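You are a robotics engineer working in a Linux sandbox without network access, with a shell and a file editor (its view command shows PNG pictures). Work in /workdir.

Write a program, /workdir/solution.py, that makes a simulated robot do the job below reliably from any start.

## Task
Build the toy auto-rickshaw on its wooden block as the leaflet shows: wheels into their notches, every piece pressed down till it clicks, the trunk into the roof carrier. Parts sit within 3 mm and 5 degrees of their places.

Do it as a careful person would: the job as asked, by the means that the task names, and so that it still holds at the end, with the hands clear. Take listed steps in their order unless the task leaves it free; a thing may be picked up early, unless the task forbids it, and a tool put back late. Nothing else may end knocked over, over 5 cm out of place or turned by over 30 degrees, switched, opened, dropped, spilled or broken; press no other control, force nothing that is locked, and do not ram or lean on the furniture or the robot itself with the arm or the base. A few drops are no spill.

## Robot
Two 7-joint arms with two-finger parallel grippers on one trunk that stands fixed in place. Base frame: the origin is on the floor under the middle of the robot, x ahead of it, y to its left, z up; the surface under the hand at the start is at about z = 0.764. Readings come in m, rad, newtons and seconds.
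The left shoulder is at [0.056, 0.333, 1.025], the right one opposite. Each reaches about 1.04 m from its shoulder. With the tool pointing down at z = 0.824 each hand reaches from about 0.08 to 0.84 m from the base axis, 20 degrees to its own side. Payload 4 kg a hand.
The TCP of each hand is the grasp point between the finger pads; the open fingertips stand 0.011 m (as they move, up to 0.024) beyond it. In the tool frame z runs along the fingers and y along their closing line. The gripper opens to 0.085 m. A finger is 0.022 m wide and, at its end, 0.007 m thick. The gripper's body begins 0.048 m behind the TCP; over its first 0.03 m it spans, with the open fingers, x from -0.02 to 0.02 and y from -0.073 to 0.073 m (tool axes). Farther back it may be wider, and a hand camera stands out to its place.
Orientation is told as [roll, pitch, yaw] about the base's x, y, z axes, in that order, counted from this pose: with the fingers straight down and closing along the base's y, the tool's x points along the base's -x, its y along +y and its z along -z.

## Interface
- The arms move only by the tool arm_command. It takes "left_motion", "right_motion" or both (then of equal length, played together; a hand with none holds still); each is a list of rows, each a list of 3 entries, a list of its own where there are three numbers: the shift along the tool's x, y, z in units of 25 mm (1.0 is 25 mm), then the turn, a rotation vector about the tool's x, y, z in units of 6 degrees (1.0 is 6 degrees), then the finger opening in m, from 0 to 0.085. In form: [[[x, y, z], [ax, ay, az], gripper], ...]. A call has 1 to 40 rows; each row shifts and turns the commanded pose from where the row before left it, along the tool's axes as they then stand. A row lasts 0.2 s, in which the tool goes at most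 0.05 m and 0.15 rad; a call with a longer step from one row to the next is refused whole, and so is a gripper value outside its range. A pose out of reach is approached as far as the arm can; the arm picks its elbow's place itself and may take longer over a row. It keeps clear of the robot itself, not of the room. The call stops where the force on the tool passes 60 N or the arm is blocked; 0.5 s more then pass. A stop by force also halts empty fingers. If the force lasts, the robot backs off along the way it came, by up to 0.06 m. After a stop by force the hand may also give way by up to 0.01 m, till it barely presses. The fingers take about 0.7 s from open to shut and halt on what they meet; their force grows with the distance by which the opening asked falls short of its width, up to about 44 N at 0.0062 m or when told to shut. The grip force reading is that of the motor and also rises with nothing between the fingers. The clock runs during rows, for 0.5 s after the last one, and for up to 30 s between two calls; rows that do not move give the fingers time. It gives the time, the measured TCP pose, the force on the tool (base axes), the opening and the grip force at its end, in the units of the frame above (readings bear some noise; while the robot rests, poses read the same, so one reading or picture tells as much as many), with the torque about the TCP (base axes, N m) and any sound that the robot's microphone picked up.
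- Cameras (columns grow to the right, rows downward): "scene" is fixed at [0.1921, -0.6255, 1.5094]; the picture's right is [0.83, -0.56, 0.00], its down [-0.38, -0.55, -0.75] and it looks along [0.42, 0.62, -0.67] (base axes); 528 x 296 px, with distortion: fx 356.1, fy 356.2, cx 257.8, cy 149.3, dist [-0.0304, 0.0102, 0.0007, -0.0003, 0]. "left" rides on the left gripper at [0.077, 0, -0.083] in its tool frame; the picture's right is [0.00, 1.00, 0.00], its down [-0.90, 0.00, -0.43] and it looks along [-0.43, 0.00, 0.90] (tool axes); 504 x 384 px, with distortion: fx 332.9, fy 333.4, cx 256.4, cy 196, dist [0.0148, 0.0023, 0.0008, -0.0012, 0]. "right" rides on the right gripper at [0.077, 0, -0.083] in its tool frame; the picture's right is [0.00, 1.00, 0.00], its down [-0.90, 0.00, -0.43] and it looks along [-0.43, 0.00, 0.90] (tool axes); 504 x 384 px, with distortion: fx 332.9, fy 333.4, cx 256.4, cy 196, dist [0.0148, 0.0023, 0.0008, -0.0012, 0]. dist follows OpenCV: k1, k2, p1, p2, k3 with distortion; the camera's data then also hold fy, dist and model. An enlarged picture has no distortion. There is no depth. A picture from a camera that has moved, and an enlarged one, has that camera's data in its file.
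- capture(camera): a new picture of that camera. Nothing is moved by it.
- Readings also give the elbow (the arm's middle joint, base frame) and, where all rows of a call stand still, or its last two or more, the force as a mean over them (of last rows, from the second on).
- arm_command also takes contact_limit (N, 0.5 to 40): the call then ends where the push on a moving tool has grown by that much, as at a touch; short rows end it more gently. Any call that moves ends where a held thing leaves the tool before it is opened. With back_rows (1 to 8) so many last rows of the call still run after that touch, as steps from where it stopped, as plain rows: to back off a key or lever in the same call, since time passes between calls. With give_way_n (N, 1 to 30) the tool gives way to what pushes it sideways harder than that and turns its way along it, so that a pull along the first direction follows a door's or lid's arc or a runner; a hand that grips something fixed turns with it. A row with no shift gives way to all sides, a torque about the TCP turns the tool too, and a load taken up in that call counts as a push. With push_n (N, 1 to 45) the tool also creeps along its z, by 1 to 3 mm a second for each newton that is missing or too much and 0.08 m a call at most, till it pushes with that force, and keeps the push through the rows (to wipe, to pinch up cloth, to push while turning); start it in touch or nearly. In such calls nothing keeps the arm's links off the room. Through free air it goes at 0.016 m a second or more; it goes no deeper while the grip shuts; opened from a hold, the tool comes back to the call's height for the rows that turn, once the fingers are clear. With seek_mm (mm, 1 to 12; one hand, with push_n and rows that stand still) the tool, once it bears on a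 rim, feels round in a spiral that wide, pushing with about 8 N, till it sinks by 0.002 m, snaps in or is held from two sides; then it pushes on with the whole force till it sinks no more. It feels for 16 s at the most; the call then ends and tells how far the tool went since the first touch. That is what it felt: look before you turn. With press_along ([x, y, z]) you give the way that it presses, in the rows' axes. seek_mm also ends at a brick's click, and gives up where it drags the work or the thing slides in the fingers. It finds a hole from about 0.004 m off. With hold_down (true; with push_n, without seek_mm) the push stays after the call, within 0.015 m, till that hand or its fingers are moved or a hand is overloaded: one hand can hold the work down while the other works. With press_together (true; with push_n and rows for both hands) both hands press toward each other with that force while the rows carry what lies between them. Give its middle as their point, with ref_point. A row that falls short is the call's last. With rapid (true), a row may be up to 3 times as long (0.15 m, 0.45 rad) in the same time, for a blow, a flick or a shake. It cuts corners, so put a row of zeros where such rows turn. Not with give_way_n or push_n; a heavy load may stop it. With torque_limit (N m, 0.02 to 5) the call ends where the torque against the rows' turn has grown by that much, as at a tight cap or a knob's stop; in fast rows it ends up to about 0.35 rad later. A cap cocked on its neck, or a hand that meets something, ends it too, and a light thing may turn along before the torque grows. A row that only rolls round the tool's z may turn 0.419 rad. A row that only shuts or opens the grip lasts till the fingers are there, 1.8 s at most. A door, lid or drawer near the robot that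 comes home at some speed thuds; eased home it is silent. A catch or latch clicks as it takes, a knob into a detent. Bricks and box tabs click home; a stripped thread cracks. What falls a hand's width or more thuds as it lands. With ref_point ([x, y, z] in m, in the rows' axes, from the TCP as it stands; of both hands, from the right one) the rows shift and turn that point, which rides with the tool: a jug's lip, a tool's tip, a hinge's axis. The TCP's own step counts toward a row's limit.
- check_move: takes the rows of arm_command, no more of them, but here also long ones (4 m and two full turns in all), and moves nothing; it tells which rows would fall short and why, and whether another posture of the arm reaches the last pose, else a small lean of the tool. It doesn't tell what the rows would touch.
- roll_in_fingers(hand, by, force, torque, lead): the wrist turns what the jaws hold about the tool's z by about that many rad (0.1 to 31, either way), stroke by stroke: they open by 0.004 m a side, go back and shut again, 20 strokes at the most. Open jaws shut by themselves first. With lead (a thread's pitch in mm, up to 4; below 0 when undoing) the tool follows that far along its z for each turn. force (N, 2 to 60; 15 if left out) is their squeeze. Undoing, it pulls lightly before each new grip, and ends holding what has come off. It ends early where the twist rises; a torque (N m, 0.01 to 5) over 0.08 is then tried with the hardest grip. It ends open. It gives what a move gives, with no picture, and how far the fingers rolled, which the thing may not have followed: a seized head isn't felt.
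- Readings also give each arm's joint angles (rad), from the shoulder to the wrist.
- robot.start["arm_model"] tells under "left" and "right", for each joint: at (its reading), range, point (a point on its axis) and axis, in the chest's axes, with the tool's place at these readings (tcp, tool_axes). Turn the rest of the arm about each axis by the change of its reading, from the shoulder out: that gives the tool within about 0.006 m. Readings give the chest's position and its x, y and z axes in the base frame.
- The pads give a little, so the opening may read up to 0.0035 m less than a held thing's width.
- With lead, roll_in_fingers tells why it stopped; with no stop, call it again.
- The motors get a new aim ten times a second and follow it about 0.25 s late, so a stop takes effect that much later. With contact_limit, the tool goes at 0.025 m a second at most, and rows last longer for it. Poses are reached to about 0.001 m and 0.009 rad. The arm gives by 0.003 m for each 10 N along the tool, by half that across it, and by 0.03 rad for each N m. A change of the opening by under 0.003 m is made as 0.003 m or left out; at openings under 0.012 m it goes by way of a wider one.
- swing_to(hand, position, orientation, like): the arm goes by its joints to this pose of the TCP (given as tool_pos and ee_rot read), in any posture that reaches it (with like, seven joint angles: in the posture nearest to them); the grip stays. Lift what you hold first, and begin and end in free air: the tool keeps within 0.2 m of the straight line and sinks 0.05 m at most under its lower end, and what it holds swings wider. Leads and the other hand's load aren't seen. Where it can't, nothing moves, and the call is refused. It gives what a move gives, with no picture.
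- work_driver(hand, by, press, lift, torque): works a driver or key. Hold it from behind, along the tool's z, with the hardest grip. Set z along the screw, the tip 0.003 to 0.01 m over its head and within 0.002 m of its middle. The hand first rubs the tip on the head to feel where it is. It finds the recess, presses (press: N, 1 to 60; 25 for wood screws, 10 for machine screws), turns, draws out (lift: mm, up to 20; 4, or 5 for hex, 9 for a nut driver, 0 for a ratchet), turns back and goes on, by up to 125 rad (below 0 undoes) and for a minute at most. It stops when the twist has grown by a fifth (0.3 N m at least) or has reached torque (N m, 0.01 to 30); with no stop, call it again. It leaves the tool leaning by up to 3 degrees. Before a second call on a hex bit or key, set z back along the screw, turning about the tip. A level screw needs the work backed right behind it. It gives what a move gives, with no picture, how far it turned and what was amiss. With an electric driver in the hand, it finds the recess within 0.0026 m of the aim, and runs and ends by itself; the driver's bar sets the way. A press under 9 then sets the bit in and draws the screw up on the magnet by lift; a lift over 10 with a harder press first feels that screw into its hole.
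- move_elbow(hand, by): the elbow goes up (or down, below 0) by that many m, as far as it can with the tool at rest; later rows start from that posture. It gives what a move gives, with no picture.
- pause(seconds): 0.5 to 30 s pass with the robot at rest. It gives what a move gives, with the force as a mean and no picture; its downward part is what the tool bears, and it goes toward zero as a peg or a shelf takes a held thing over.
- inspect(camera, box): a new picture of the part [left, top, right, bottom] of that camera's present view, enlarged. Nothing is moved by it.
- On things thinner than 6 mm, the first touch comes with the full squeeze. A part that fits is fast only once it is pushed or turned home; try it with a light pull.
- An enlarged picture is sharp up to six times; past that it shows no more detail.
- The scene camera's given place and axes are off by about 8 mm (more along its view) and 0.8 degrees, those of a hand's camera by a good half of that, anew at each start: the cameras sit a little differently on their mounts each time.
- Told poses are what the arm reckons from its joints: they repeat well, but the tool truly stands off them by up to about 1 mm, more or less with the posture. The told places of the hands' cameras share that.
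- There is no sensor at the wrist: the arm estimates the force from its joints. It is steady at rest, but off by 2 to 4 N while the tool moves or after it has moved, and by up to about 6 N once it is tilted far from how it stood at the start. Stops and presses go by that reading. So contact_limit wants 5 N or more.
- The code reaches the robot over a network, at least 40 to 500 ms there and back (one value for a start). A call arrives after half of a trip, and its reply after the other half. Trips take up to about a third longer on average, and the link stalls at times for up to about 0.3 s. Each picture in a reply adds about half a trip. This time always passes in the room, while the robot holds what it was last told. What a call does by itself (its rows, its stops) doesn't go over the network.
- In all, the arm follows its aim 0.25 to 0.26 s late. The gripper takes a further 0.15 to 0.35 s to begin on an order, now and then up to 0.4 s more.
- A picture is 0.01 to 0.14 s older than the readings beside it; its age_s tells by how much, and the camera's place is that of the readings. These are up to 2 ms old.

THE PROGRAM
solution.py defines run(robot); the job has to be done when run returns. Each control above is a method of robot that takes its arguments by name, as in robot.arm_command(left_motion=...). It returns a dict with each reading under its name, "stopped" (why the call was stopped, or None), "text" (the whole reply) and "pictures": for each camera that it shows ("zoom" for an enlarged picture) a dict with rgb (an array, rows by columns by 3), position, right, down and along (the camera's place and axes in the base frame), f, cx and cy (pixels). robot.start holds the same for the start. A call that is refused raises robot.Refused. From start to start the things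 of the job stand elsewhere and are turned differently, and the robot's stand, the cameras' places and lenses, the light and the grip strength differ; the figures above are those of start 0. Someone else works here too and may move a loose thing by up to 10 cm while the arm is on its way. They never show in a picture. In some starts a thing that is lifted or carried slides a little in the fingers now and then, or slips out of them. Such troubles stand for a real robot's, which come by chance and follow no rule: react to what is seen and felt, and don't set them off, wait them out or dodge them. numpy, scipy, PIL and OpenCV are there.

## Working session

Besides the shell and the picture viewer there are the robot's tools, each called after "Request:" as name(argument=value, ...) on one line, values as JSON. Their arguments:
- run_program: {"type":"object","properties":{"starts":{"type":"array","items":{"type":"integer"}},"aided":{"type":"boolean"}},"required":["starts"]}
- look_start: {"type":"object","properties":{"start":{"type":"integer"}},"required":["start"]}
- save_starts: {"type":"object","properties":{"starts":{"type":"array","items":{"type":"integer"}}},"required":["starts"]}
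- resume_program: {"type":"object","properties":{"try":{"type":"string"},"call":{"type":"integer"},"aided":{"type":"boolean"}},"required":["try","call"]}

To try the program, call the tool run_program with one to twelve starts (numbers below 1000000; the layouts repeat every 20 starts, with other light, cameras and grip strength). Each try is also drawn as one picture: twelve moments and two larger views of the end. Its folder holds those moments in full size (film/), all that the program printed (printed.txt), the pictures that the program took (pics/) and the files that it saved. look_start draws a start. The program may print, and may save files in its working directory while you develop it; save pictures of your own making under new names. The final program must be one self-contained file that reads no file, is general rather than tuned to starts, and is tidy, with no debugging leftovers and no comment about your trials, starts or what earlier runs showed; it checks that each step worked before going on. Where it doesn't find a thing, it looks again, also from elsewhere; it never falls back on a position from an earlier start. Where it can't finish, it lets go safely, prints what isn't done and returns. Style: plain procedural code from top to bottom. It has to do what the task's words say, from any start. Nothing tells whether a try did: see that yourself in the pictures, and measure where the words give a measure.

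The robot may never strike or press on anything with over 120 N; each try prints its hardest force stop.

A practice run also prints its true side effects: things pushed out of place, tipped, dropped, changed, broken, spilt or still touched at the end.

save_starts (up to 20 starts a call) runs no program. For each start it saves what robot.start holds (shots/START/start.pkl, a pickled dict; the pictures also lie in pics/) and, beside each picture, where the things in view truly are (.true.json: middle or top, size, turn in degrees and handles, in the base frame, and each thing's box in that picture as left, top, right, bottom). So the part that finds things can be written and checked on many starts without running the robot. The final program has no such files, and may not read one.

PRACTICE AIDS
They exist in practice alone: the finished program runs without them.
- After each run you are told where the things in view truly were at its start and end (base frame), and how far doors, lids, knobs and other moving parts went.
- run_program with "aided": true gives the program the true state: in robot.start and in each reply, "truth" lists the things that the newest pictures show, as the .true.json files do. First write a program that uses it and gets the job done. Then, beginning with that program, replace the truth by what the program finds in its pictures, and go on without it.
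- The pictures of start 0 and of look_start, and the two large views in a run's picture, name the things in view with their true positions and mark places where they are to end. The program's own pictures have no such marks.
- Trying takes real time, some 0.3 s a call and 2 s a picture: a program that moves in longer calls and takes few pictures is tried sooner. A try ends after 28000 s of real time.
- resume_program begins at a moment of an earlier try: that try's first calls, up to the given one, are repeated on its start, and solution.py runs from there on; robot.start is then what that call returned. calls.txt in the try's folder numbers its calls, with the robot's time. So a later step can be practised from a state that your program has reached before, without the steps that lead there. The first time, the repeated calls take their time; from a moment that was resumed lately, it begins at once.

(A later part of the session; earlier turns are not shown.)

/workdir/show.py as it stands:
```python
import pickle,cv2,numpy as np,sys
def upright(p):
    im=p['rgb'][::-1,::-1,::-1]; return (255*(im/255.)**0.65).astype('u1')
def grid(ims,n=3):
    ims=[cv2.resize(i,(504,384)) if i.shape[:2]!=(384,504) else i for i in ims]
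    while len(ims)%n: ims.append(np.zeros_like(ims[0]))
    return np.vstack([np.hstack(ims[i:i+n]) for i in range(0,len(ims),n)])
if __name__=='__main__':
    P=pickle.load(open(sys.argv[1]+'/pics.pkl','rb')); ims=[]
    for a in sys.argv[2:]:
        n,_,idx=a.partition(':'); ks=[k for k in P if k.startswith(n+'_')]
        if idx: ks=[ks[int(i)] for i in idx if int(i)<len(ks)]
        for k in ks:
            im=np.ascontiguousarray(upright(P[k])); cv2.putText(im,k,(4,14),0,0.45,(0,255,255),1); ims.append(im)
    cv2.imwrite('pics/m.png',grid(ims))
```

```bash
cd /workdir && cat src/a_geo.py src/c_edge.py
```

```text
# ---------------------------------------------------------------- rigid motions

EX, EY, EZ = np.eye(3)
MM = 0.001


def unit(v):
    return v / np.maximum(np.linalg.norm(v, axis=-1, keepdims=True), 1e-12)


def rotation(vector):
    return Rotation.from_rotvec(vector).as_matrix()


def rotation_vector(R):
    return Rotation.from_matrix(R).as_rotvec()


def about(axis, degrees):
    return rotation(np.multiply.outer(np.radians(degrees), axis))


def turn_between(a, b):
    """Rotation vector of the shortest turn that takes direction a to direction b."""
    axis = np.cross(a, b)
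    sine = np.linalg.norm(axis)
    if sine < 1e-9:
        axis = np.cross(a, EX if abs(a[0]) < 0.9 else EY)
    return unit(axis) * np.arctan2(sine, a @ b)


def rigid(R=np.eye(3), p=(0, 0, 0)):
    T = np.eye(4)
    T[:3, :3], T[:3, 3] = R, p
    return T


def offset(x, y, z):
    """A shift given in millimetres."""
    return rigid(p=np.array([x, y, z]) * MM)


def inverse(T):
    return rigid(T[:3, :3].T, -T[:3, :3].T @ T[:3, 3])


def carry(T, points):
    return points @ T[:3, :3].T + T[:3, 3]


def shifted(T, vector):
    return rigid(T[:3, :3], T[:3, 3] + vector)


def nudged(T, step, pivot):
    """T shifted by step[:3] and turned by step[3:] about the pivot."""
    R = rotation(step[3:])
    return rigid(R, pivot + step[:3] - R @ pivot) @ T


def angle_between(A, B):
    return np.degrees(np.arccos(np.clip((np.trace(A[:3, :3].T @ B[:3, :3]) - 1) / 2, -1, 1)))


def sphere_points(count):
    k = np.arange(count) + 0.5
    z, a = 1 - 2 * k / count, k * np.pi * (3 - np.sqrt(5))
    return np.stack([np.sqrt(1 - z * z) * np.cos(a), np.sqrt(1 - z * z) * np.sin(a), z], 1)


# ---------------------------------------------------------------- shapes made of convex solids (given in mm)

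COLOURS = ["green", "black", "red", "yellow", "blue", "white", "grey", "tan", "chrome", "wood"]


def solid(points, colour, radius=0.0):
    """The convex hull of the points, grown by a radius that rounds its edges."""
    points = np.array(points, float) * MM
    hull = ConvexHull(points)
    planes, face = np.unique(np.round(hull.equations, 7) + 0.0, axis=0, return_inverse=True)
    edges = []
    for i, corners in enumerate(hull.simplices):
        for k, j in enumerate(hull.neighbors[i]):
            a, b = planes[face[i], :3], planes[face[j], :3]
            if i < j and a @ b < 0.99999:
                edges.append([*points[np.delete(corners, k)], a, b])
    return dict(planes=planes, edges=np.array(edges), corners=points[hull.vertices], colour=COLOURS.index(colour),
                radius=radius * MM, facets=points[hull.simplices], facet_normals=hull.equations[:, :3])


def span(extent):
    """A (from, to) pair stays as it is; a single number is a width about zero."""
    return (-extent / 2, extent / 2) if np.isscalar(extent) else tuple(sorted(extent))


def box(x, y, z, colour, radius=0.0):
    sides = [(low + radius, high - radius) for low, high in map(span, (x, y, z))]
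    return solid(list(itertools.product(*sides)), colour, radius)


def prism(outline, y, colour):
    """An outline in x and z, drawn out along y."""
    return solid([(x, side, z) for x, z in outline for side in span(y)], colour)


def turned(axis, profile, colour, centre=(0, 0, 0), sides=24):
    """A solid of revolution; the profile lists (place on the axis, radius)."""
    a = np.arange(sides) * 2 * np.pi / sides
    grow = 2 / (1 + np.cos(np.pi / sides))
    rings = [np.stack([np.full(sides, h), grow * r * np.cos(a), grow * r * np.sin(a)], 1) for h, r in profile]
    return solid(np.roll(np.vstack(rings), axis, 1) + centre, colour)


def peg(x, y, colour):
    """The 7 mm peg with a chamfered tip under a part's origin."""
    return solid([(i * (x / 2 - c), j * (y / 2 - c), z) for z, c in ((0, 0), (-5.8, 0), (-7, 1.2))
                  for i in (-1, 1) for j in (-1, 1)], colour)


def mouth(centre, x, y, axis=2):
    """The rim of a rectangular opening in a face whose outward normal is +axis."""
    u, v, n = np.roll(np.eye(3), 2 - axis, 1)
    c = np.array(centre) * MM
    return [[c + (s * a * p - b * q) * MM / 2, c + (s * a * p + b * q) * MM / 2, n, -s * a]
            for a, p, b, q in ((u, x, v, y), (v, y, u, x)) for s in (-1, 1)]


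def depth_outside(shape, points):
    """For each point and solid: how far the point lies outside the solid's planes (below 0: inside)."""
    planes = shape["planes"]
    return np.maximum.reduceat(points @ planes[:, :3].T + planes[:, 3], shape["first"], axis=-1)


def build_shape(solids, rims=(), pitch=2.0):
    """Joins solids into a shape with sample points on its outer edges and on its skin."""
    planes = [s["planes"] - [0, 0, 0, s["radius"]] for s in solids]
    shape = dict(planes=np.vstack(planes), first=np.cumsum([0] + [len(p) for p in planes[:-1]]),
                 radii=np.array([s["radius"] for s in solids]), colours=np.array([s["colour"] for s in solids]))
    shape["plane_radii"] = np.repeat(shape["radii"], [len(p) for p in planes])
    corners = np.vstack([s["corners"] + s["radius"] * d for s in solids for d in (*np.eye(3), *-np.eye(3))])
    shape["hull"] = corners[ConvexHull(corners).vertices]
    shape["middle"] = (corners.min(0) + corners.max(0)) / 2
    shape["reach"] = np.linalg.norm(corners - shape["middle"], axis=1).max()

    rows = []
    groups = [(s["edges"], s["radius"], s["colour"], 0) for s in solids] + [(rims, 0.0, solids[0]["colour"], 1)]
    for edges, radius, colour, is_rim in groups:
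        for a, b, n1, n2 in edges:
            length = np.linalg.norm(b - a)
            count = max(1, int(length / (pitch * MM)))
            if length > 1.4 * MM:
                rows += [[*(a + (b - a) * (k + 0.5) / count), *((b - a) / length), *n1, *n2, radius, colour, is_rim]
                         for k in range(count)]
    rows = np.array(rows)
    p, along, n1, n2 = np.split(rows[:, :12], 4, axis=1)
    radius, colour, is_rim = rows[:, 12], rows[:, 13].astype(int), rows[:, 14] > 0
    outer = p + unit(n1 + n2) * radius[:, None]
    keep = depth_outside(shape, outer).min(1) > -0.1 * MM - 0.3 * radius
    covered = np.ones(len(p), bool)
    for n, other in ((n1, n2), (n2, n1)):
        beyond = unit(other - n * (other * n).sum(1, keepdims=True)) * 0.4 * MM
        under = depth_outside(shape, p + beyond - n * 0.1 * MM) < 0
        open_above = depth_outside(shape, p + beyond + n * 0.1 * MM).min(1) > 0
        seam = (under & (shape["colours"] == colour[:, None])).any(1) & open_above & ((n * other).sum(1) < 0.9)
        keep &= ~seam | (radius > 0)
        covered &= depth_outside(shape, p - beyond + n * 0.1 * MM).min(1) < 0
    keep = (keep & (~covered | (radius > 0))) | is_rim
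    shape["edge"] = dict(p=p[keep], along=along[keep], n1=n1[keep], n2=n2[keep], radius=radius[keep],
                         colour=colour[keep], rim=is_rim[keep], sharp=(n1 * n2).sum(1)[keep] < 0.88)

    random = np.random.default_rng(0)
    skin = []
    for s in solids:
        a, b, c = s["facets"].transpose(1, 0, 2)
        area = np.linalg.norm(np.cross(b - a, c - a), axis=1) / 2
        pick = random.choice(len(area), int(area.sum() / (1.5 * pitch * MM) ** 2) + 4, p=area / area.sum())
        w = random.dirichlet(np.ones(3), len(pick))
        n = s["facet_normals"][pick]
        skin.append(np.c_[(s["facets"][pick] * w[:, :, None]).sum(1) + n * s["radius"], n, np.full(len(n), s["colour"])])
    skin = random.permutation(np.vstack(skin))
    skin = skin[depth_outside(shape, skin[:, :3] + skin[:, 3:6] * 0.2 * MM).min(1) > 0]
    shape["skin"] = dict(p=skin[:, :3], n=skin[:, 3:6], colour=skin[:, 6].astype(int))
    return shape


def hidden(shape, eye, points, shrink=0.25 * MM):
    """Which of the points the shape hides from the eye (all in the shape's own axes)."""
    normals = shape["planes"][:, :3].astype(np.float32)
    at_eye = (normals @ eye + shape["planes"][:, 3] + shrink + 0.45 * shape["plane_radii"]).astype(np.float32)
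    slope = (points - eye).astype(np.float32) @ normals.T
    slope[slope == 0] = 1e-12
    t = -at_eye / slope
    enter = np.maximum.reduceat(np.where(slope < 0, t, 0), shape["first"], axis=1)
    leave = np.minimum.reduceat(np.where(slope > 0, t, 1), shape["first"], axis=1)
    return (enter < leave).any(1)


def visible_edges(shape, eye):
    """The edge samples seen from the eye: points, directions, outward normals, colours, outline flags."""
    e = shape["edge"]
    sight = eye - e["p"]
    front1, front2 = (e["n1"] * sight).sum(1) > 0, (e["n2"] * sight).sum(1) > 0
    outline = (front1 != front2) & ~e["rim"]
    use = np.flatnonzero(np.where(e["rim"], front1, outline | (front1 & front2 & e["sharp"])))
    mean = unit(e["n1"][use] + e["n2"][use])
    out = unit(np.cross(e["along"][use], sight[use]))
    out *= np.where((out * mean).sum(1, keepdims=True) < 0, -1, 1)
    p = e["p"][use] + np.where(outline[use, None], out, mean) * e["radius"][use, None]
    seen = ~hidden(shape, eye, p)
    use = use[seen]
    return dict(p=p[seen], along=e["along"][use], out=out[seen], colour=e["colour"][use], outline=outline[use],
                soft=~outline[use] & (e["radius"][use] > 1.2 * MM))


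def visible_skin(shape, eye, count):
    s = shape["skin"]
    use = np.flatnonzero((unit(eye - s["p"]) * s["n"]).sum(1) > 0.25)[:2 * count]
    use = use[~hidden(shape, eye, s["p"][use])][:count]
    return s["p"][use], s["colour"][use]
# ---------------------------------------------------------------- fitting a shape's edges to pictures

def make_view(picture, camera):
    """A picture with its camera's pose, as brightness and two colour differences on a log scale."""
    r, g, b = cv2.split(np.log(cv2.GaussianBlur(picture["rgb"].astype(np.float32), (0, 0), 0.7) + 14))
    return dict(T=camera, f=picture["f"], c=np.array([picture["cx"], picture["cy"]]), rgb=picture["rgb"],
                size=np.array(r.shape[::-1]), image=cv2.merge([(r + g + b) / 3, 1.5 * (r - g), 1.2 * ((r + g) / 2 - b)]))


def project(view, points):
    q = (points - view["T"][:3, 3]) @ view["T"][:3, :3]
    depth = np.maximum(q[..., 2], 0.01)
    return view["c"] + view["f"] * q[..., :2] / depth[..., None], depth


def sample(image, pixels):
    flat = pixels.reshape(len(pixels), -1, 2).astype(np.float32)
    return cv2.remap(image, flat, None, cv2.INTER_LINEAR, borderMode=cv2.BORDER_REPLICATE).reshape(
        pixels.shape[:-1] + image.shape[2:])


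def in_sight(view, points, blockers):
    """Which points lie in the picture and behind none of the (shape, pose) blockers."""
    pixels, depth = project(view, points)
    seen = ((pixels > 3) & (pixels < view["size"] - 4)).all(1) & (depth > 0.03)
    eye = view["T"][:3, 3]
    for shape, T in [*blockers, *view.get("blockers", ())]:
        if not seen.any():
            break
        middle, sight = carry(T, shape["middle"]) - eye, points - eye
        reach = np.clip(sight @ middle / (sight * sight).sum(1), 0, 1)
        near = np.flatnonzero(seen & (np.linalg.norm(sight * reach[:, None] - middle, axis=1) < shape["reach"]))
        if len(near):
            back = inverse(T)
            seen[near] = ~hidden(shape, carry(back, eye), carry(back, points[near]), shape.get("shrink", 0.4 * MM))
    return seen


def edges_in_view(shape, T, view, blockers, most=500):
    edges = visible_edges(shape, carry(inverse(T), view["T"][:3, 3]))
    use = np.flatnonzero(in_sight(view, carry(T, edges["p"]), blockers)) if len(edges["p"]) else np.zeros(0, int)
    use = use[np.linspace(0, len(use) - 1, min(most, len(use))).astype(int)]
    return {key: value[use] for key, value in edges.items()}


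def measure_edges(edges, T, view, window):
    """Looks across each edge sample for the picture's edge, up to window metres off.

    Gives the samples in the world, the directions across them, the distances found and their strengths."""
    points = carry(T, edges["p"])
    pixels, depth = project(view, points)
    scale = view["f"] / depth
    along = project(view, points + edges["along"] @ T[:3, :3].T * MM)[0] - pixels
    length = np.linalg.norm(along, axis=1) / (scale * MM)
    along = unit(along)
    across = along[:, ::-1] * [1, -1]
    outward = project(view, points + edges["out"] @ T[:3, :3].T * MM)[0] - pixels
    across *= np.where((across * outward).sum(1, keepdims=True) < 0, -1, 1)

    reach = max(3.0, window * np.median(scale))
    stride = max(1.0, reach / 14)
    half = int(np.ceil(reach / stride)) + 1
    steps = np.arange(-half - 1, half + 2) * stride
    spread = np.array([-1, -0.5, 0, 0.5, 1]) * max(1.2, 0.7 * MM * np.median(scale))
    grid = pixels[:, None, None] + steps[:, None, None] * across[:, None, None] + spread[:, None] * along[:, None, None]
    profile = sample(view["image"], grid).mean(2)
    slope = np.linalg.norm(profile[:, 2:] - profile[:, :-2], axis=2)
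    middle, before, after = slope[:, 1:-1], slope[:, :-2], slope[:, 2:]
    merit = middle / (middle + 0.12) * ((middle >= before) & (middle >= after))
    if "likeness" in view:
        rows = np.arange(len(points))[:, None]
        like = sample(view["likeness"], grid[:, :, 2], edges["colour"])
        fall = np.clip(like[:, :-4] - like[:, 4:], -1, 1)
        merit = merit * np.where(edges["outline"][:, None], 0.6 + 0.5 * fall, 0.8)
    best = (merit * np.exp(-0.5 * (steps[2:-2] / (0.6 * reach)) ** 2)).argmax(1)
    rows = np.arange(len(points))
    m, b, a = middle[rows, best], before[rows, best], after[rows, best]
    found = steps[2:-2][best] + stride * np.clip((a - b) / np.maximum(2 * (2 * m - a - b), 1e-6), -0.5, 0.5)
    strength = np.clip(m / 0.10 - 0.25, 0, 1) * (merit[rows, best] > 0) * np.clip(length * 2 - 0.3, 0, 1)

    ray = (pixels - view["c"]) / view["f"]
    normal = np.c_[across, -(across * ray).sum(1)] @ view["T"][:3, :3].T
    return points, normal, found / scale, strength * np.where(edges["soft"], 0.15, 1.0), scale


def refine_pose(shape, T, views, blockers=(), windows=(4, 4, 3, 2, 1.5, 1, 1), stiffness=None):
    """Moves the shape till its edges lie on the pictures' edges. A stiffness matrix ties it to where it began."""
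    start = T
    for k, window in enumerate(windows):
        if k % 2 == 0:
            seen = [(view, edges_in_view(shape, T, view, blockers)) for view in views]
            seen = [(view, edges) for view, edges in seen if len(edges["p"]) > 5]
        if not seen:
            break
        found = [measure_edges(edges, T, view, window * MM) for view, edges in seen]
        points, normal, gap, strength, scale = map(np.concatenate, zip(*found))
        pivot = carry(T, shape["middle"])
        J = np.c_[normal, np.cross(points - pivot, normal)]
        tolerance = np.maximum(0.25 * window * MM, 0.5 / scale)
        damping = np.diag([1.0] * 3 + [shape["reach"] ** 2] * 3) * 0.3 / np.median(tolerance) ** 2
        drift = np.r_[pivot - carry(start, shape["middle"]), rotation_vector(T[:3, :3] @ start[:3, :3].T)]
        tie = np.zeros((6, 6)) if stiffness is None else stiffness
        step = np.zeros(6)
        for softness in (2.0, 1.4, 1.0):
            weight = strength / ((softness * tolerance) ** 2 + (gap - J @ step) ** 2) ** 2 * (softness * tolerance) ** 2
            step = np.linalg.solve(J.T @ (J * weight[:, None]) + damping + tie, J.T @ (gap * weight) - tie @ drift)
        T = nudged(T, step, pivot)
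    return T
```

```bash
cd /workdir && cat pm.py fitm.py t1.py base1.py
```

```text
# parametric models for fitting
import itertools,numpy as np,cv2,pickle
from scipy.spatial import ConvexHull
from scipy.spatial.transform import Rotation
exec(open('src/a_geo.py').read())
PM={}
def pm(**d):
    def f(fn): PM[fn.__name__]=(fn,d); return fn
    return f
def both(f): return [f(s) for s in (-1,1)]
@pm(x0=-125,x1=-117,x2=-50,x3=55,x4=77,x5=118,w=72,wi=27,nw=40,f0=9,f1=18,n1=-85.5,n2=105,nh=3.3,nd=8,c=1.5,cz=2,s1=40.6,s2=24.6,mx=66,m1=10.6,m2=22.6,h=16)
def frame(x0,x1,x2,x3,x4,x5,w,wi,nw,f0,f1,n1,n2,nh,nd,c,cz,s1,s2,mx,m1,m2,h):
    S=[box((x2,x3),w,(-h,0),'grey'),box((x0,x1),2*wi,(-h,0),'grey'),box((x3,x4),nw,(-h,0),'grey')]
    for a,n,b,y0,y1 in ((x0,n1,x2,wi,w/2),(x4,n2,x5,f0,f1)):
        for s in (-1,1):
            y=(s*y0,s*y1); S+=[box((a,b),y,(-h,-nd),'grey')]+[prism([(e,-nd),(e,0),(n+k*(nh+c),0),(n+k*nh,-cz),(n+k*nh,-nd)],y,'grey') for e,k in ((a,-1),(b,1))]
    return S,mouth((0,0,0),s1,s2)+mouth((mx,0,0),m1,m2)
@pm(x0=-125,x1=-55,x2=55,w=110,wr=74,t=10,p0=-17,p1=-9,pw=56,ph=44,pr=1.5,a=-115,b=-76,c=7,d=30,e=46.5,e1=9.6,f=-8,fy=48,f1=60.6,f2=4.6)
def floor(x0,x1,x2,w,wr,t,p0,p1,pw,ph,pr,a,b,c,d,e,e1,f,fy,f1,f2):
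    return [box((x1,x2),w,(0,t),'green'),box((x0,x1),wr,(0,t),'green'),box((p0,p1),pw,(t-2,ph),'green',pr),peg(40,24,'green')],sum([mouth((x,y,t),u,v) for x,y,u,v in ((a,0,10.6,40.6),(b,0,24.6,30.6),(c,0,16.6,22.6),(d,0,8.6,8.6),(e,0,e1,40.6),(f,fy,f1,f2),(f,-fy,f1,f2))],[])
@pm(x0=-11,x1=8,x2=46,w=36,z1=25,h=36,a=59,az=31.5,b=67,bz=21,c=64,cz=18,d=43,e=57,ez=20,t=4,s=30.5)
def mud(x0,x1,x2,w,z1,h,a,az,b,bz,c,cz,d,e,ez,t,s):
    return [box((x0,x2),w,(z1,h),'green'),box((x0,x1),w,(0,z1),'green'),prism([(x2,h),(a,az),(b,bz),(c,cz),(x2,z1)],w,'green'),peg(10,22,'green')]+both(lambda k:prism([(x1,0),(d,0),(e,ez),(e,ez+1.5),(x2,z1),(x1,z1)],(k*w/2,k*(w/2-t)),'green')),mouth((s,0,h),10.6,10.6)
@pm(z=14,x0=-10.5,r0=6,x1=-3,r=11,x2=9,rl=9.7,x3=11.3,r3=6.5,x4=12.5,bx=14,by=14,bz=4)
def lamp(z,x0,r0,x1,r,x2,rl,x3,r3,x4,bx,by,bz):
    return [turned(0,[(x0,r0),(x1,r),(x2,r)],'chrome',(0,0,z)),turned(0,[(x2,rl),(x3,r3),(x4,1.5)],'yellow',(0,0,z)),box(bx,by,(0,bz+2),'grey',0.6),peg(10,10,'chrome')],[]
@pm(px=9,py=14,ph=50,z=52.5,r=4.5,rg=5.5,g0=18,g1=33)
def bar(px,py,ph,z,r,rg,g0,g1):
    return [box(px,py,(0,ph),'black',0.6),turned(1,[(-g0,r),(g0,r)],'black',(0,0,z),16),peg(8,8,'black')]+both(lambda s:turned(1,[(s*g0,rg),(s*g1,rg)],'red',(0,0,z),16)),[]
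@pm(x=24,y=34,z=24,r=3)
def dseat(x,y,z,r): return [box(x,y,(0,z),'tan',r),peg(16,22,'tan')],[]
@pm(x0=-23,x1=19,w=68,z=22,b0=-23,b1=-12,bz=18,h=56,r=3,wb=68)
def pseat(x0,x1,w,z,b0,b1,bz,h,r,wb): return [box((x0,x1),w,(0,z),'red',r),box((b0,b1),wb,(bz,h),'red',r),peg(24,30,'red')],[]
@pm(t=16,w=84,h=49,s1=4.6,s2=48.6,z0=33,z1=38,sw=82,i0=28,i1=38,j0=20,j1=28)
def cowl(t,w,h,s1,s2,z0,z1,sw,i0,i1,j0,j1):
    return [box(t,w,(0,h),'green'),peg(9,40,'green'),box((7,8.6),sw,(z0,z1),'yellow')]+both(lambda s:box((7,9),(s*i0,s*i1),(j0,j1),'yellow')),mouth((0,0,h),s1,s2)
@pm(t=6,w=82,h=40,wi=70,z0=6,z1=35)
def screen(t,w,h,wi,z0,z1):
    return [box(t,w,(0,z0),'black'),box(t,w,(z1,h),'black'),peg(4,48,'black')]+both(lambda s:box(t,(s*wi/2,s*w/2),(z0,z1),'black')),[]
@pm(x0=-10,x1=10,wl=74,z0=16,z1=50,h=89,w=110,t=4,gx=56,bx=42,tx=27,th=89,s1=10.6,s2=36.6,sx=0,gz=54,g0=21,bz=54,wi=62,w0=58,w1=78,y0=40,y1=45,yw=108)
def shell(x0,x1,wl,z0,z1,h,w,t,gx,bx,tx,th,s1,s2,sx,gz,g0,bz,wi,w0,w1,y0,y1,yw):
    return [box((x0,x1),w,(z1,h),'black'),box((x0,x1),w,(z0,z1),'green'),box((x0,x1),wl,(0,z0),'green'),peg(10,40,'green'),box((x0-.6,x0+1),wi,(w0,w1),'white'),box((x0-.6,x0+1),yw,(y0,y1),'yellow')]+both(lambda s:box((x0-1,x0+1),(s*37,s*51),(22,32),'red'))+both(lambda s:box((x1,gx),(s*w/2,s*(w/2-t)),(g0,gz),'green'))+both(lambda s:prism([(x1,gz),(bx,gz),(tx,th),(x1,th)],(s*w/2,s*(w/2-t)),'black')),mouth((sx,0,h),s1,s2)
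@pm(x=86,t=5,h=81,z0=22,z1=27,sw=84)
def door(x,t,h,z0,z1,sw): return [box(x,t,(0,h),'green'),peg(60,4,'green'),box(sw,6,(z0,z1),'yellow')],[]
@pm(x0=-13,x1=153,w=114,t=12,vw=110,a=166,az=8,b=176,bz=0,c=174,cz=-2,vz=5,s0=103,s1=115,sw=44,sh=32,sr=2.5,m=48,r=0.6)
def canopy(x0,x1,w,t,vw,a,az,b,bz,c,cz,vz,s0,s1,sw,sh,sr,m,r):
    return [box((x0,x1),w,(0,t),'black',r),prism([(x1-1,t),(a,az),(b,bz),(c,cz),(x1-1,vz)],vw,'black'),box((s0,s1),sw,(t-2,sh),'yellow',sr),peg(10,36,'black')],mouth((m,0,t),24.6,20.6)
@pm(x=68,y=54,h=14,xi=56,yi=40,f=3)
def carrier(x,y,h,xi,yi,f):
    return [box(x,y,(0,f),'white'),peg(24,20,'white')]+both(lambda s:box((s*xi/2,s*x/2),y,(f,h),'white'))+both(lambda s:box(xi,(s*yi/2,s*y/2),(f,h),'white')),[]
@pm(x=54,y=37,z=25,r=2,a=12.5,b=15.5)
def trunk(x,y,z,r,a,b): return [box(x,y,(0.5,z+.5),'blue',r)]+both(lambda s:box((s*a,s*b),y+1,(0,z+1),'yellow',1)),[]
def tyre(c,r,w,wt,rs,rh): return [turned(1,[(c-w,rs),(c-wt,r),(c+wt,r),(c+w,rs)],'black',sides=28),turned(1,[(c-w-.3,rh),(c+w+.3,rh)],'yellow',sides=20)]
@pm(r=25,w=8,wt=4,rs=22,rh=14.5,ra=3.2,l=17)
def wheel(r,w,wt,rs,rh,ra,l): return tyre(0,r,w,wt,rs,rh)+[turned(1,[(-l,ra),(l,ra)],'chrome',sides=12)],[]
@pm(r=25,w=8,wt=4,rs=22,rh=14.5,ra=3.2,c=45)
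def axle(r,w,wt,rs,rh,ra,c): return tyre(c,r,w,wt,rs,rh)+tyre(-c,r,w,wt,rs,rh)+[turned(1,[(-c,ra),(c,ra)],'chrome',sides=12)],[]
def model(n,**kw): fn,d=PM[n]; return build_shape(*fn(**{**d,**kw}))
from pm import *
import sys,time,json,os
exec(open('src/c_edge.py').read())
from show import grid
np.set_printoptions(precision=2,suppress=True,linewidth=170)
V=about(EZ,-90)
def camT(p): return rigid(np.array([p['right'],p['down'],p['along']]).T,p['position'])
def orth(T): u,_,v=np.linalg.svd(T[:3,:3]); return rigid(u@v,T[:3,3])
cal=pickle.load(open('cal13.pkl','rb')); OFF={'left':np.array([-0.8,0,0])*MM,'right':np.array([1.4,0.3,0])*MM}
def view13(p): x=cal[p['cam']]; v=make_view(p,shifted(orth(camT(p))@rigid(rotation(x[3:6]),x[:3]),-OFF[p['cam']])); v['pic']=p; return v
POS=dict(frame=(0.59,0.055,0.805),floor=(0.54,0.295,0.78),mud=(0.735,0.248,0.78),lamp=(0.655,0.24,0.78),bar=(0.655,0.295,0.78),dseat=(0.655,0.35,0.78),pseat=(0.655,0.43,0.78),cowl=(0.715,-0.225,0.78),screen=(0.715,-0.175,0.78),shell=(0.715,-0.286,0.78),door=(0.72,0.41,0.78),canopy=(0.54,-0.1415,0.78),carrier=(0.715,-0.075,0.78),axle=(0.735,0.121,0.797))
POSE={n:rigid(V,p) for n,p in POS.items()}; POSE['wheel']=rigid(about(EZ,-75),(0.6795,0.031,0.797))
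POSE['trunk']=rigid(about(EZ,-173)@about(EX,-14),(0.604,-0.375,0.782))@offset(0,0,-13)
tray=build_shape([box(2000,2000,(-100,0),'wood')],pitch=200); 
if os.path.exists('params.json'):
    for n,d in json.load(open('params.json')).items(): PM[n][1].update({k:v for k,v in d.items() if k in PM[n][1]})
def draw(v,items,blockers=(),flip=True):
    im=(255*(v['rgb'][...,::-1]/255.)**0.6).astype('u1').copy()
    for sh,T in items:
        e=edges_in_view(sh,T,v,blockers,3000)
        if not len(e['p']): continue
        for (x,y),o in zip(project(v,carry(T,e['p']))[0],e['outline']): cv2.circle(im,(int(x*8),int(y*8)),7,(255,0,255) if o else (255,255,0),-1,cv2.LINE_AA,3)
    return np.ascontiguousarray(im[::-1,::-1]) if flip else im
from fitm import *
P=pickle.load(open('runs/007_start13/pics.pkl','rb'))
t=time.time(); M={n:model(n) for n in PM}; print('build',time.time()-t,{n:len(m['edge']['p']) for n,m in M.items()})
ims=[]
for n,i in [a.split(':') for a in sys.argv[1:]]:
    vs=[view13(p) for k,p in P.items() if k.startswith(n+'_')]
    bl=[(M[m],POSE[m]) for m in M if m!=n]+([(tray,rigid(p=(0,0,0.78)))] if n not in('wheel','axle','trunk') else [])
    t=time.time(); T=refine_pose(M[n],POSE[n],vs,bl); D=inverse(POSE[n])@T
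    print(n,len(vs),D[:3,3]*1000,np.degrees(rotation_vector(D[:3,:3])),'%.2fs'%(time.time()-t))
    ims+=[draw(vs[int(j)],[(M[n],T)],bl) for j in i]
cv2.imwrite('pics/m.png',grid(ims))
import numpy as np, cv2, pickle, json, warnings
warnings.simplefilter('ignore')
from scipy.spatial.transform import Rotation as Rot
R0=np.diag([-1.,1.,-1.])
CAMP=np.array([0.077,0,-0.083]); _a=np.arcsin(0.4335)
CAMR=np.array([[0,1,0],[-np.cos(_a),0,-np.sin(_a)],[-np.sin(_a),0,np.cos(_a)]]).T
SH={'left':np.array([0.06,0.33,1.0247]),'right':np.array([0.06,-0.33,1.0247])}
SG={'left':np.array([-1,1,1,1,1,1,1.]),'right':np.array([1,1,-1,1,-1,1,-1.])}
LIM=np.array([3.054,2.199,3.054,2.53,3.054,2.042,3.054]); L1,L2,L3=0.4208,0.3143,0.3095
def pose(r,h): return np.array(r[h+'_tool_pos']), Rot.from_euler('xyz',r[h+'_ee_rot']).as_matrix()@R0
def ori(roll=0,pitch=0,yaw=0): return Rot.from_euler('xyz',[roll,pitch,yaw],degrees=True).as_matrix()@R0
def rz(a):
    c,s,o=np.cos(a),np.sin(a),np.zeros_like(a); return np.stack([c,-s,o,s,c,o,o,o,o+1],-1).reshape(np.shape(a)+(3,3))
def ry(a):
    c,s,o=np.cos(a),np.sin(a),np.zeros_like(a); return np.stack([c,o,s,o,o+1,o,-s,o,c],-1).reshape(np.shape(a)+(3,3))
def fkR(h,Q):
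    a=Q*SG[h]; return rz(a[...,0])@ry(a[...,1])@rz(a[...,2])@ry(a[...,3])@rz(a[...,4])@ry(a[...,5])@rz(a[...,6]+np.pi)
def ik(h,p,R,near=None):
    W=p-L3*R[:,2]-SH[h]; d=np.linalg.norm(W)
    if d>L1+L2-0.003: return None
    u=W/d; a=(L1**2-L2**2+d*d)/(2*d); rad=np.sqrt(L1**2-a*a)
    up=np.array([0,0,1.])-u*u[2]; up/=np.linalg.norm(up); sd=np.cross(u,up)
    sw=np.radians(np.arange(-70,71,5.))
    E=a*u+rad*(np.cos(sw)[:,None]*up+np.sin(sw)[:,None]*sd)
    a1=np.arctan2(E[:,1],E[:,0]); q2=np.arccos(E[:,2]/L1); M=rz(a1)@ry(q2)
    f=np.einsum('nji,nj->ni',M,W-E); a3=np.arctan2(f[:,1],f[:,0]); q4=np.arccos(f[:,2]/L2)
    M=M@rz(a3)@ry(q4); N=M.transpose(0,2,1)@R@np.diag([-1.,-1,1])
    q6=np.arccos(np.clip(N[:,2,2],-1,1)); a5=np.arctan2(N[:,1,2],N[:,0,2]); a7=np.arctan2(N[:,2,1],-N[:,2,0])
    Q=np.stack([a1,q2,a3,q4,a5,q6,a7],1)*SG[h]
    mg=(LIM-np.abs(Q)).min(1); cost=sw**2+3*np.maximum(0,0.5-mg)**2*4+1e3*(mg<0.05)+0.2*np.maximum(0,0.4-q6)
    if near is not None: cost=cost+0.05*((Q-near)**2).sum(1)
    i=cost.argmin()
    return Q[i] if cost[i]<100 else None
def align(a,b):
    c=np.cross(a,b); s=np.linalg.norm(c); return c/max(s,1e-12)*np.arctan2(s,a@b)
def extra(r): return [l for l in r['text'].split('\n') if not l.startswith(('left_','right_','left joints','right joints','chest','clock'))]
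class B:
    def __init__(s,robot):
        s.robot=robot; s.r=robot.start; s.g={'left':0.085,'right':0.085}; s.pics={}
        s.p={h:pose(s.r,h)[0] for h in s.g}; s.R={h:pose(s.r,h)[1] for h in s.g}; s.verbose=False
    def rows(s,h,p,R,step,spin=None):
        p0,Ra=pose(s.r,h); tilt=align(Ra[:,2],R[:,2]); M=(Rot.from_rotvec(tilt).as_matrix()@Ra).T@R; tw=np.arctan2(M[1,0],M[0,0])
        if spin is not None: tw+=2*np.pi*np.round((spin-tw)/(2*np.pi))
        n=max(1,int(np.ceil(max(np.linalg.norm(p-p0)/step,np.hypot(np.linalg.norm(tilt),tw)/0.14)))); rows=[]; Rp=Ra
        for i in range(1,n+1):
            Rn=Rot.from_rotvec(tilt*i/n).as_matrix()@Ra@rz(tw*i/n)
            rows.append([list(Rp.T@(p-p0)/n/0.025),list(np.degrees(Rot.from_matrix(Rp.T@Rn).as_rotvec())/6),s.g[h]]); Rp=Rn
        return rows
    def move(s,h,p=None,R=None,g=None,step=0.045,hold=0,spin=None,strict=True,**kw):
        p=s.p[h] if p is None else np.array(p,float); R=s.R[h] if R is None else R
        if g is not None: s.g[h]=g
        rows=s.rows(h,p,R,step,spin)+[[[0,0,0],[0,0,0],s.g[h]]]*hold; t=s.r['clock']
        while rows:
            s.r=s.robot.arm_command(**{h+'_motion':rows[:40]},**kw); rows=rows[40:]
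            if s.r['stopped']: break
        p2,R2=pose(s.r,h); s.p[h],s.R[h]=p,R
        er=np.degrees(Rot.from_matrix(R2@R.T).as_rotvec()); bad=s.r['stopped'] or np.linalg.norm(p2-p)>0.004 or np.linalg.norm(er)>2
        if s.verbose or (bad and strict): print(h,np.round(p,4),'err',np.round((p2-p)*1000,1),np.round(er,2),extra(s.r),'dt %.1f'%(s.r['clock']-t),'F',s.r[h+'_wrist_force'],'q',s.r[h+'_joint angles'])
        if bad:
            s.p[h],s.R[h]=p2,R2
            if strict: s.save(); raise SystemError('move failed')
        return s.r
    def travel(s,h,p,R,hold=0):
        p=np.array(p,float); q0=np.array(s.r[h+'_joint angles']); q=ik(h,p,R,q0)
        if q is None: print('no ik',p); return None
        Rs=fkR(h,q0+np.linspace(0,1,60)[:,None]*(q-q0)); spin=Rot.from_matrix(Rs[:-1].transpose(0,2,1)@Rs[1:]).as_rotvec()[:,2].sum()
        c=s.robot.check_move(**{h+'_motion':s.rows(h,p,R,0.045,spin)[:40]})
        if 'short' in c['text'] or s.verbose: print('check',c)
        r=s.move(h,p,R,spin=spin,hold=hold)
        if s.verbose or np.abs(r[h+'_joint angles']-q).max()>0.6: print('   dq',np.round(r[h+'_joint angles']-q,2))
        return r
    def swing(s,h,p,R):
        q=ik(h,np.array(p),R)
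        s.r=s.robot.swing_to(hand=h,position=[float(x) for x in p],orientation=[float(x) for x in Rot.from_matrix(R@R0).as_euler('xyz')],like=[float(x) for x in q])
        s.p[h],s.R[h]=np.array(p),R
    def keep(s,p,name):
        s.pics[name]=p; p['reading']={k:v for k,v in s.r.items() if k not in('pictures','text','arm_model')}; return p
    def zoom(s,cam,box,name):
        r=s.robot.inspect(camera=cam,box=[int(b) for b in box]); p=r['pictures']['zoom']; p['cam']=cam; p['box']=box; return s.keep(p,name)
    def zoom_at(s,h,X,rad,name):
        p,R=pose(s.r,h); q=(np.array(X)-p-R@CAMP)@(R@CAMR); c=s.robot.start['pictures'][h]
        u=c['cx']+c['f']*q[0]/q[2]; v=c['cy']+c['f']*q[1]/q[2]; hh=min(192,max(32,c['f']*rad/q[2])); hw=hh*504/384
        u=np.clip(u,hw,504-hw); v=np.clip(v,hh,384-hh)
        return s.zoom(h,[u-hw,v-hh,u+hw,v+hh],name)
    def cap(s,cam,name):
        r=s.robot.capture(camera=cam); p=r['pictures'][cam]; p['cam']=cam; return s.keep(p,name)
    def save(s): pickle.dump(s.pics,open('pics.pkl','wb'))
def cam_pose(h,X,d,dist,row=150):
    d=np.array(d,float); d/=np.linalg.norm(d); v=np.array([0,(row-196)/333,1]); v=CAMR@(v/np.linalg.norm(v))
    A=Rot.from_rotvec(align(v,d)).as_matrix(); best=None
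    for a in np.radians(np.arange(0,360,10)):
        R=Rot.from_rotvec(d*a).as_matrix()@A; p=np.array(X)-d*dist-R@CAMP; q=ik(h,p,R)
        if q is None: continue
        c=R[2,2]+0.2*np.abs(q[6])/3
        if best is None or c<best[0]: best=(c,p,R)
    return best[1:]
```

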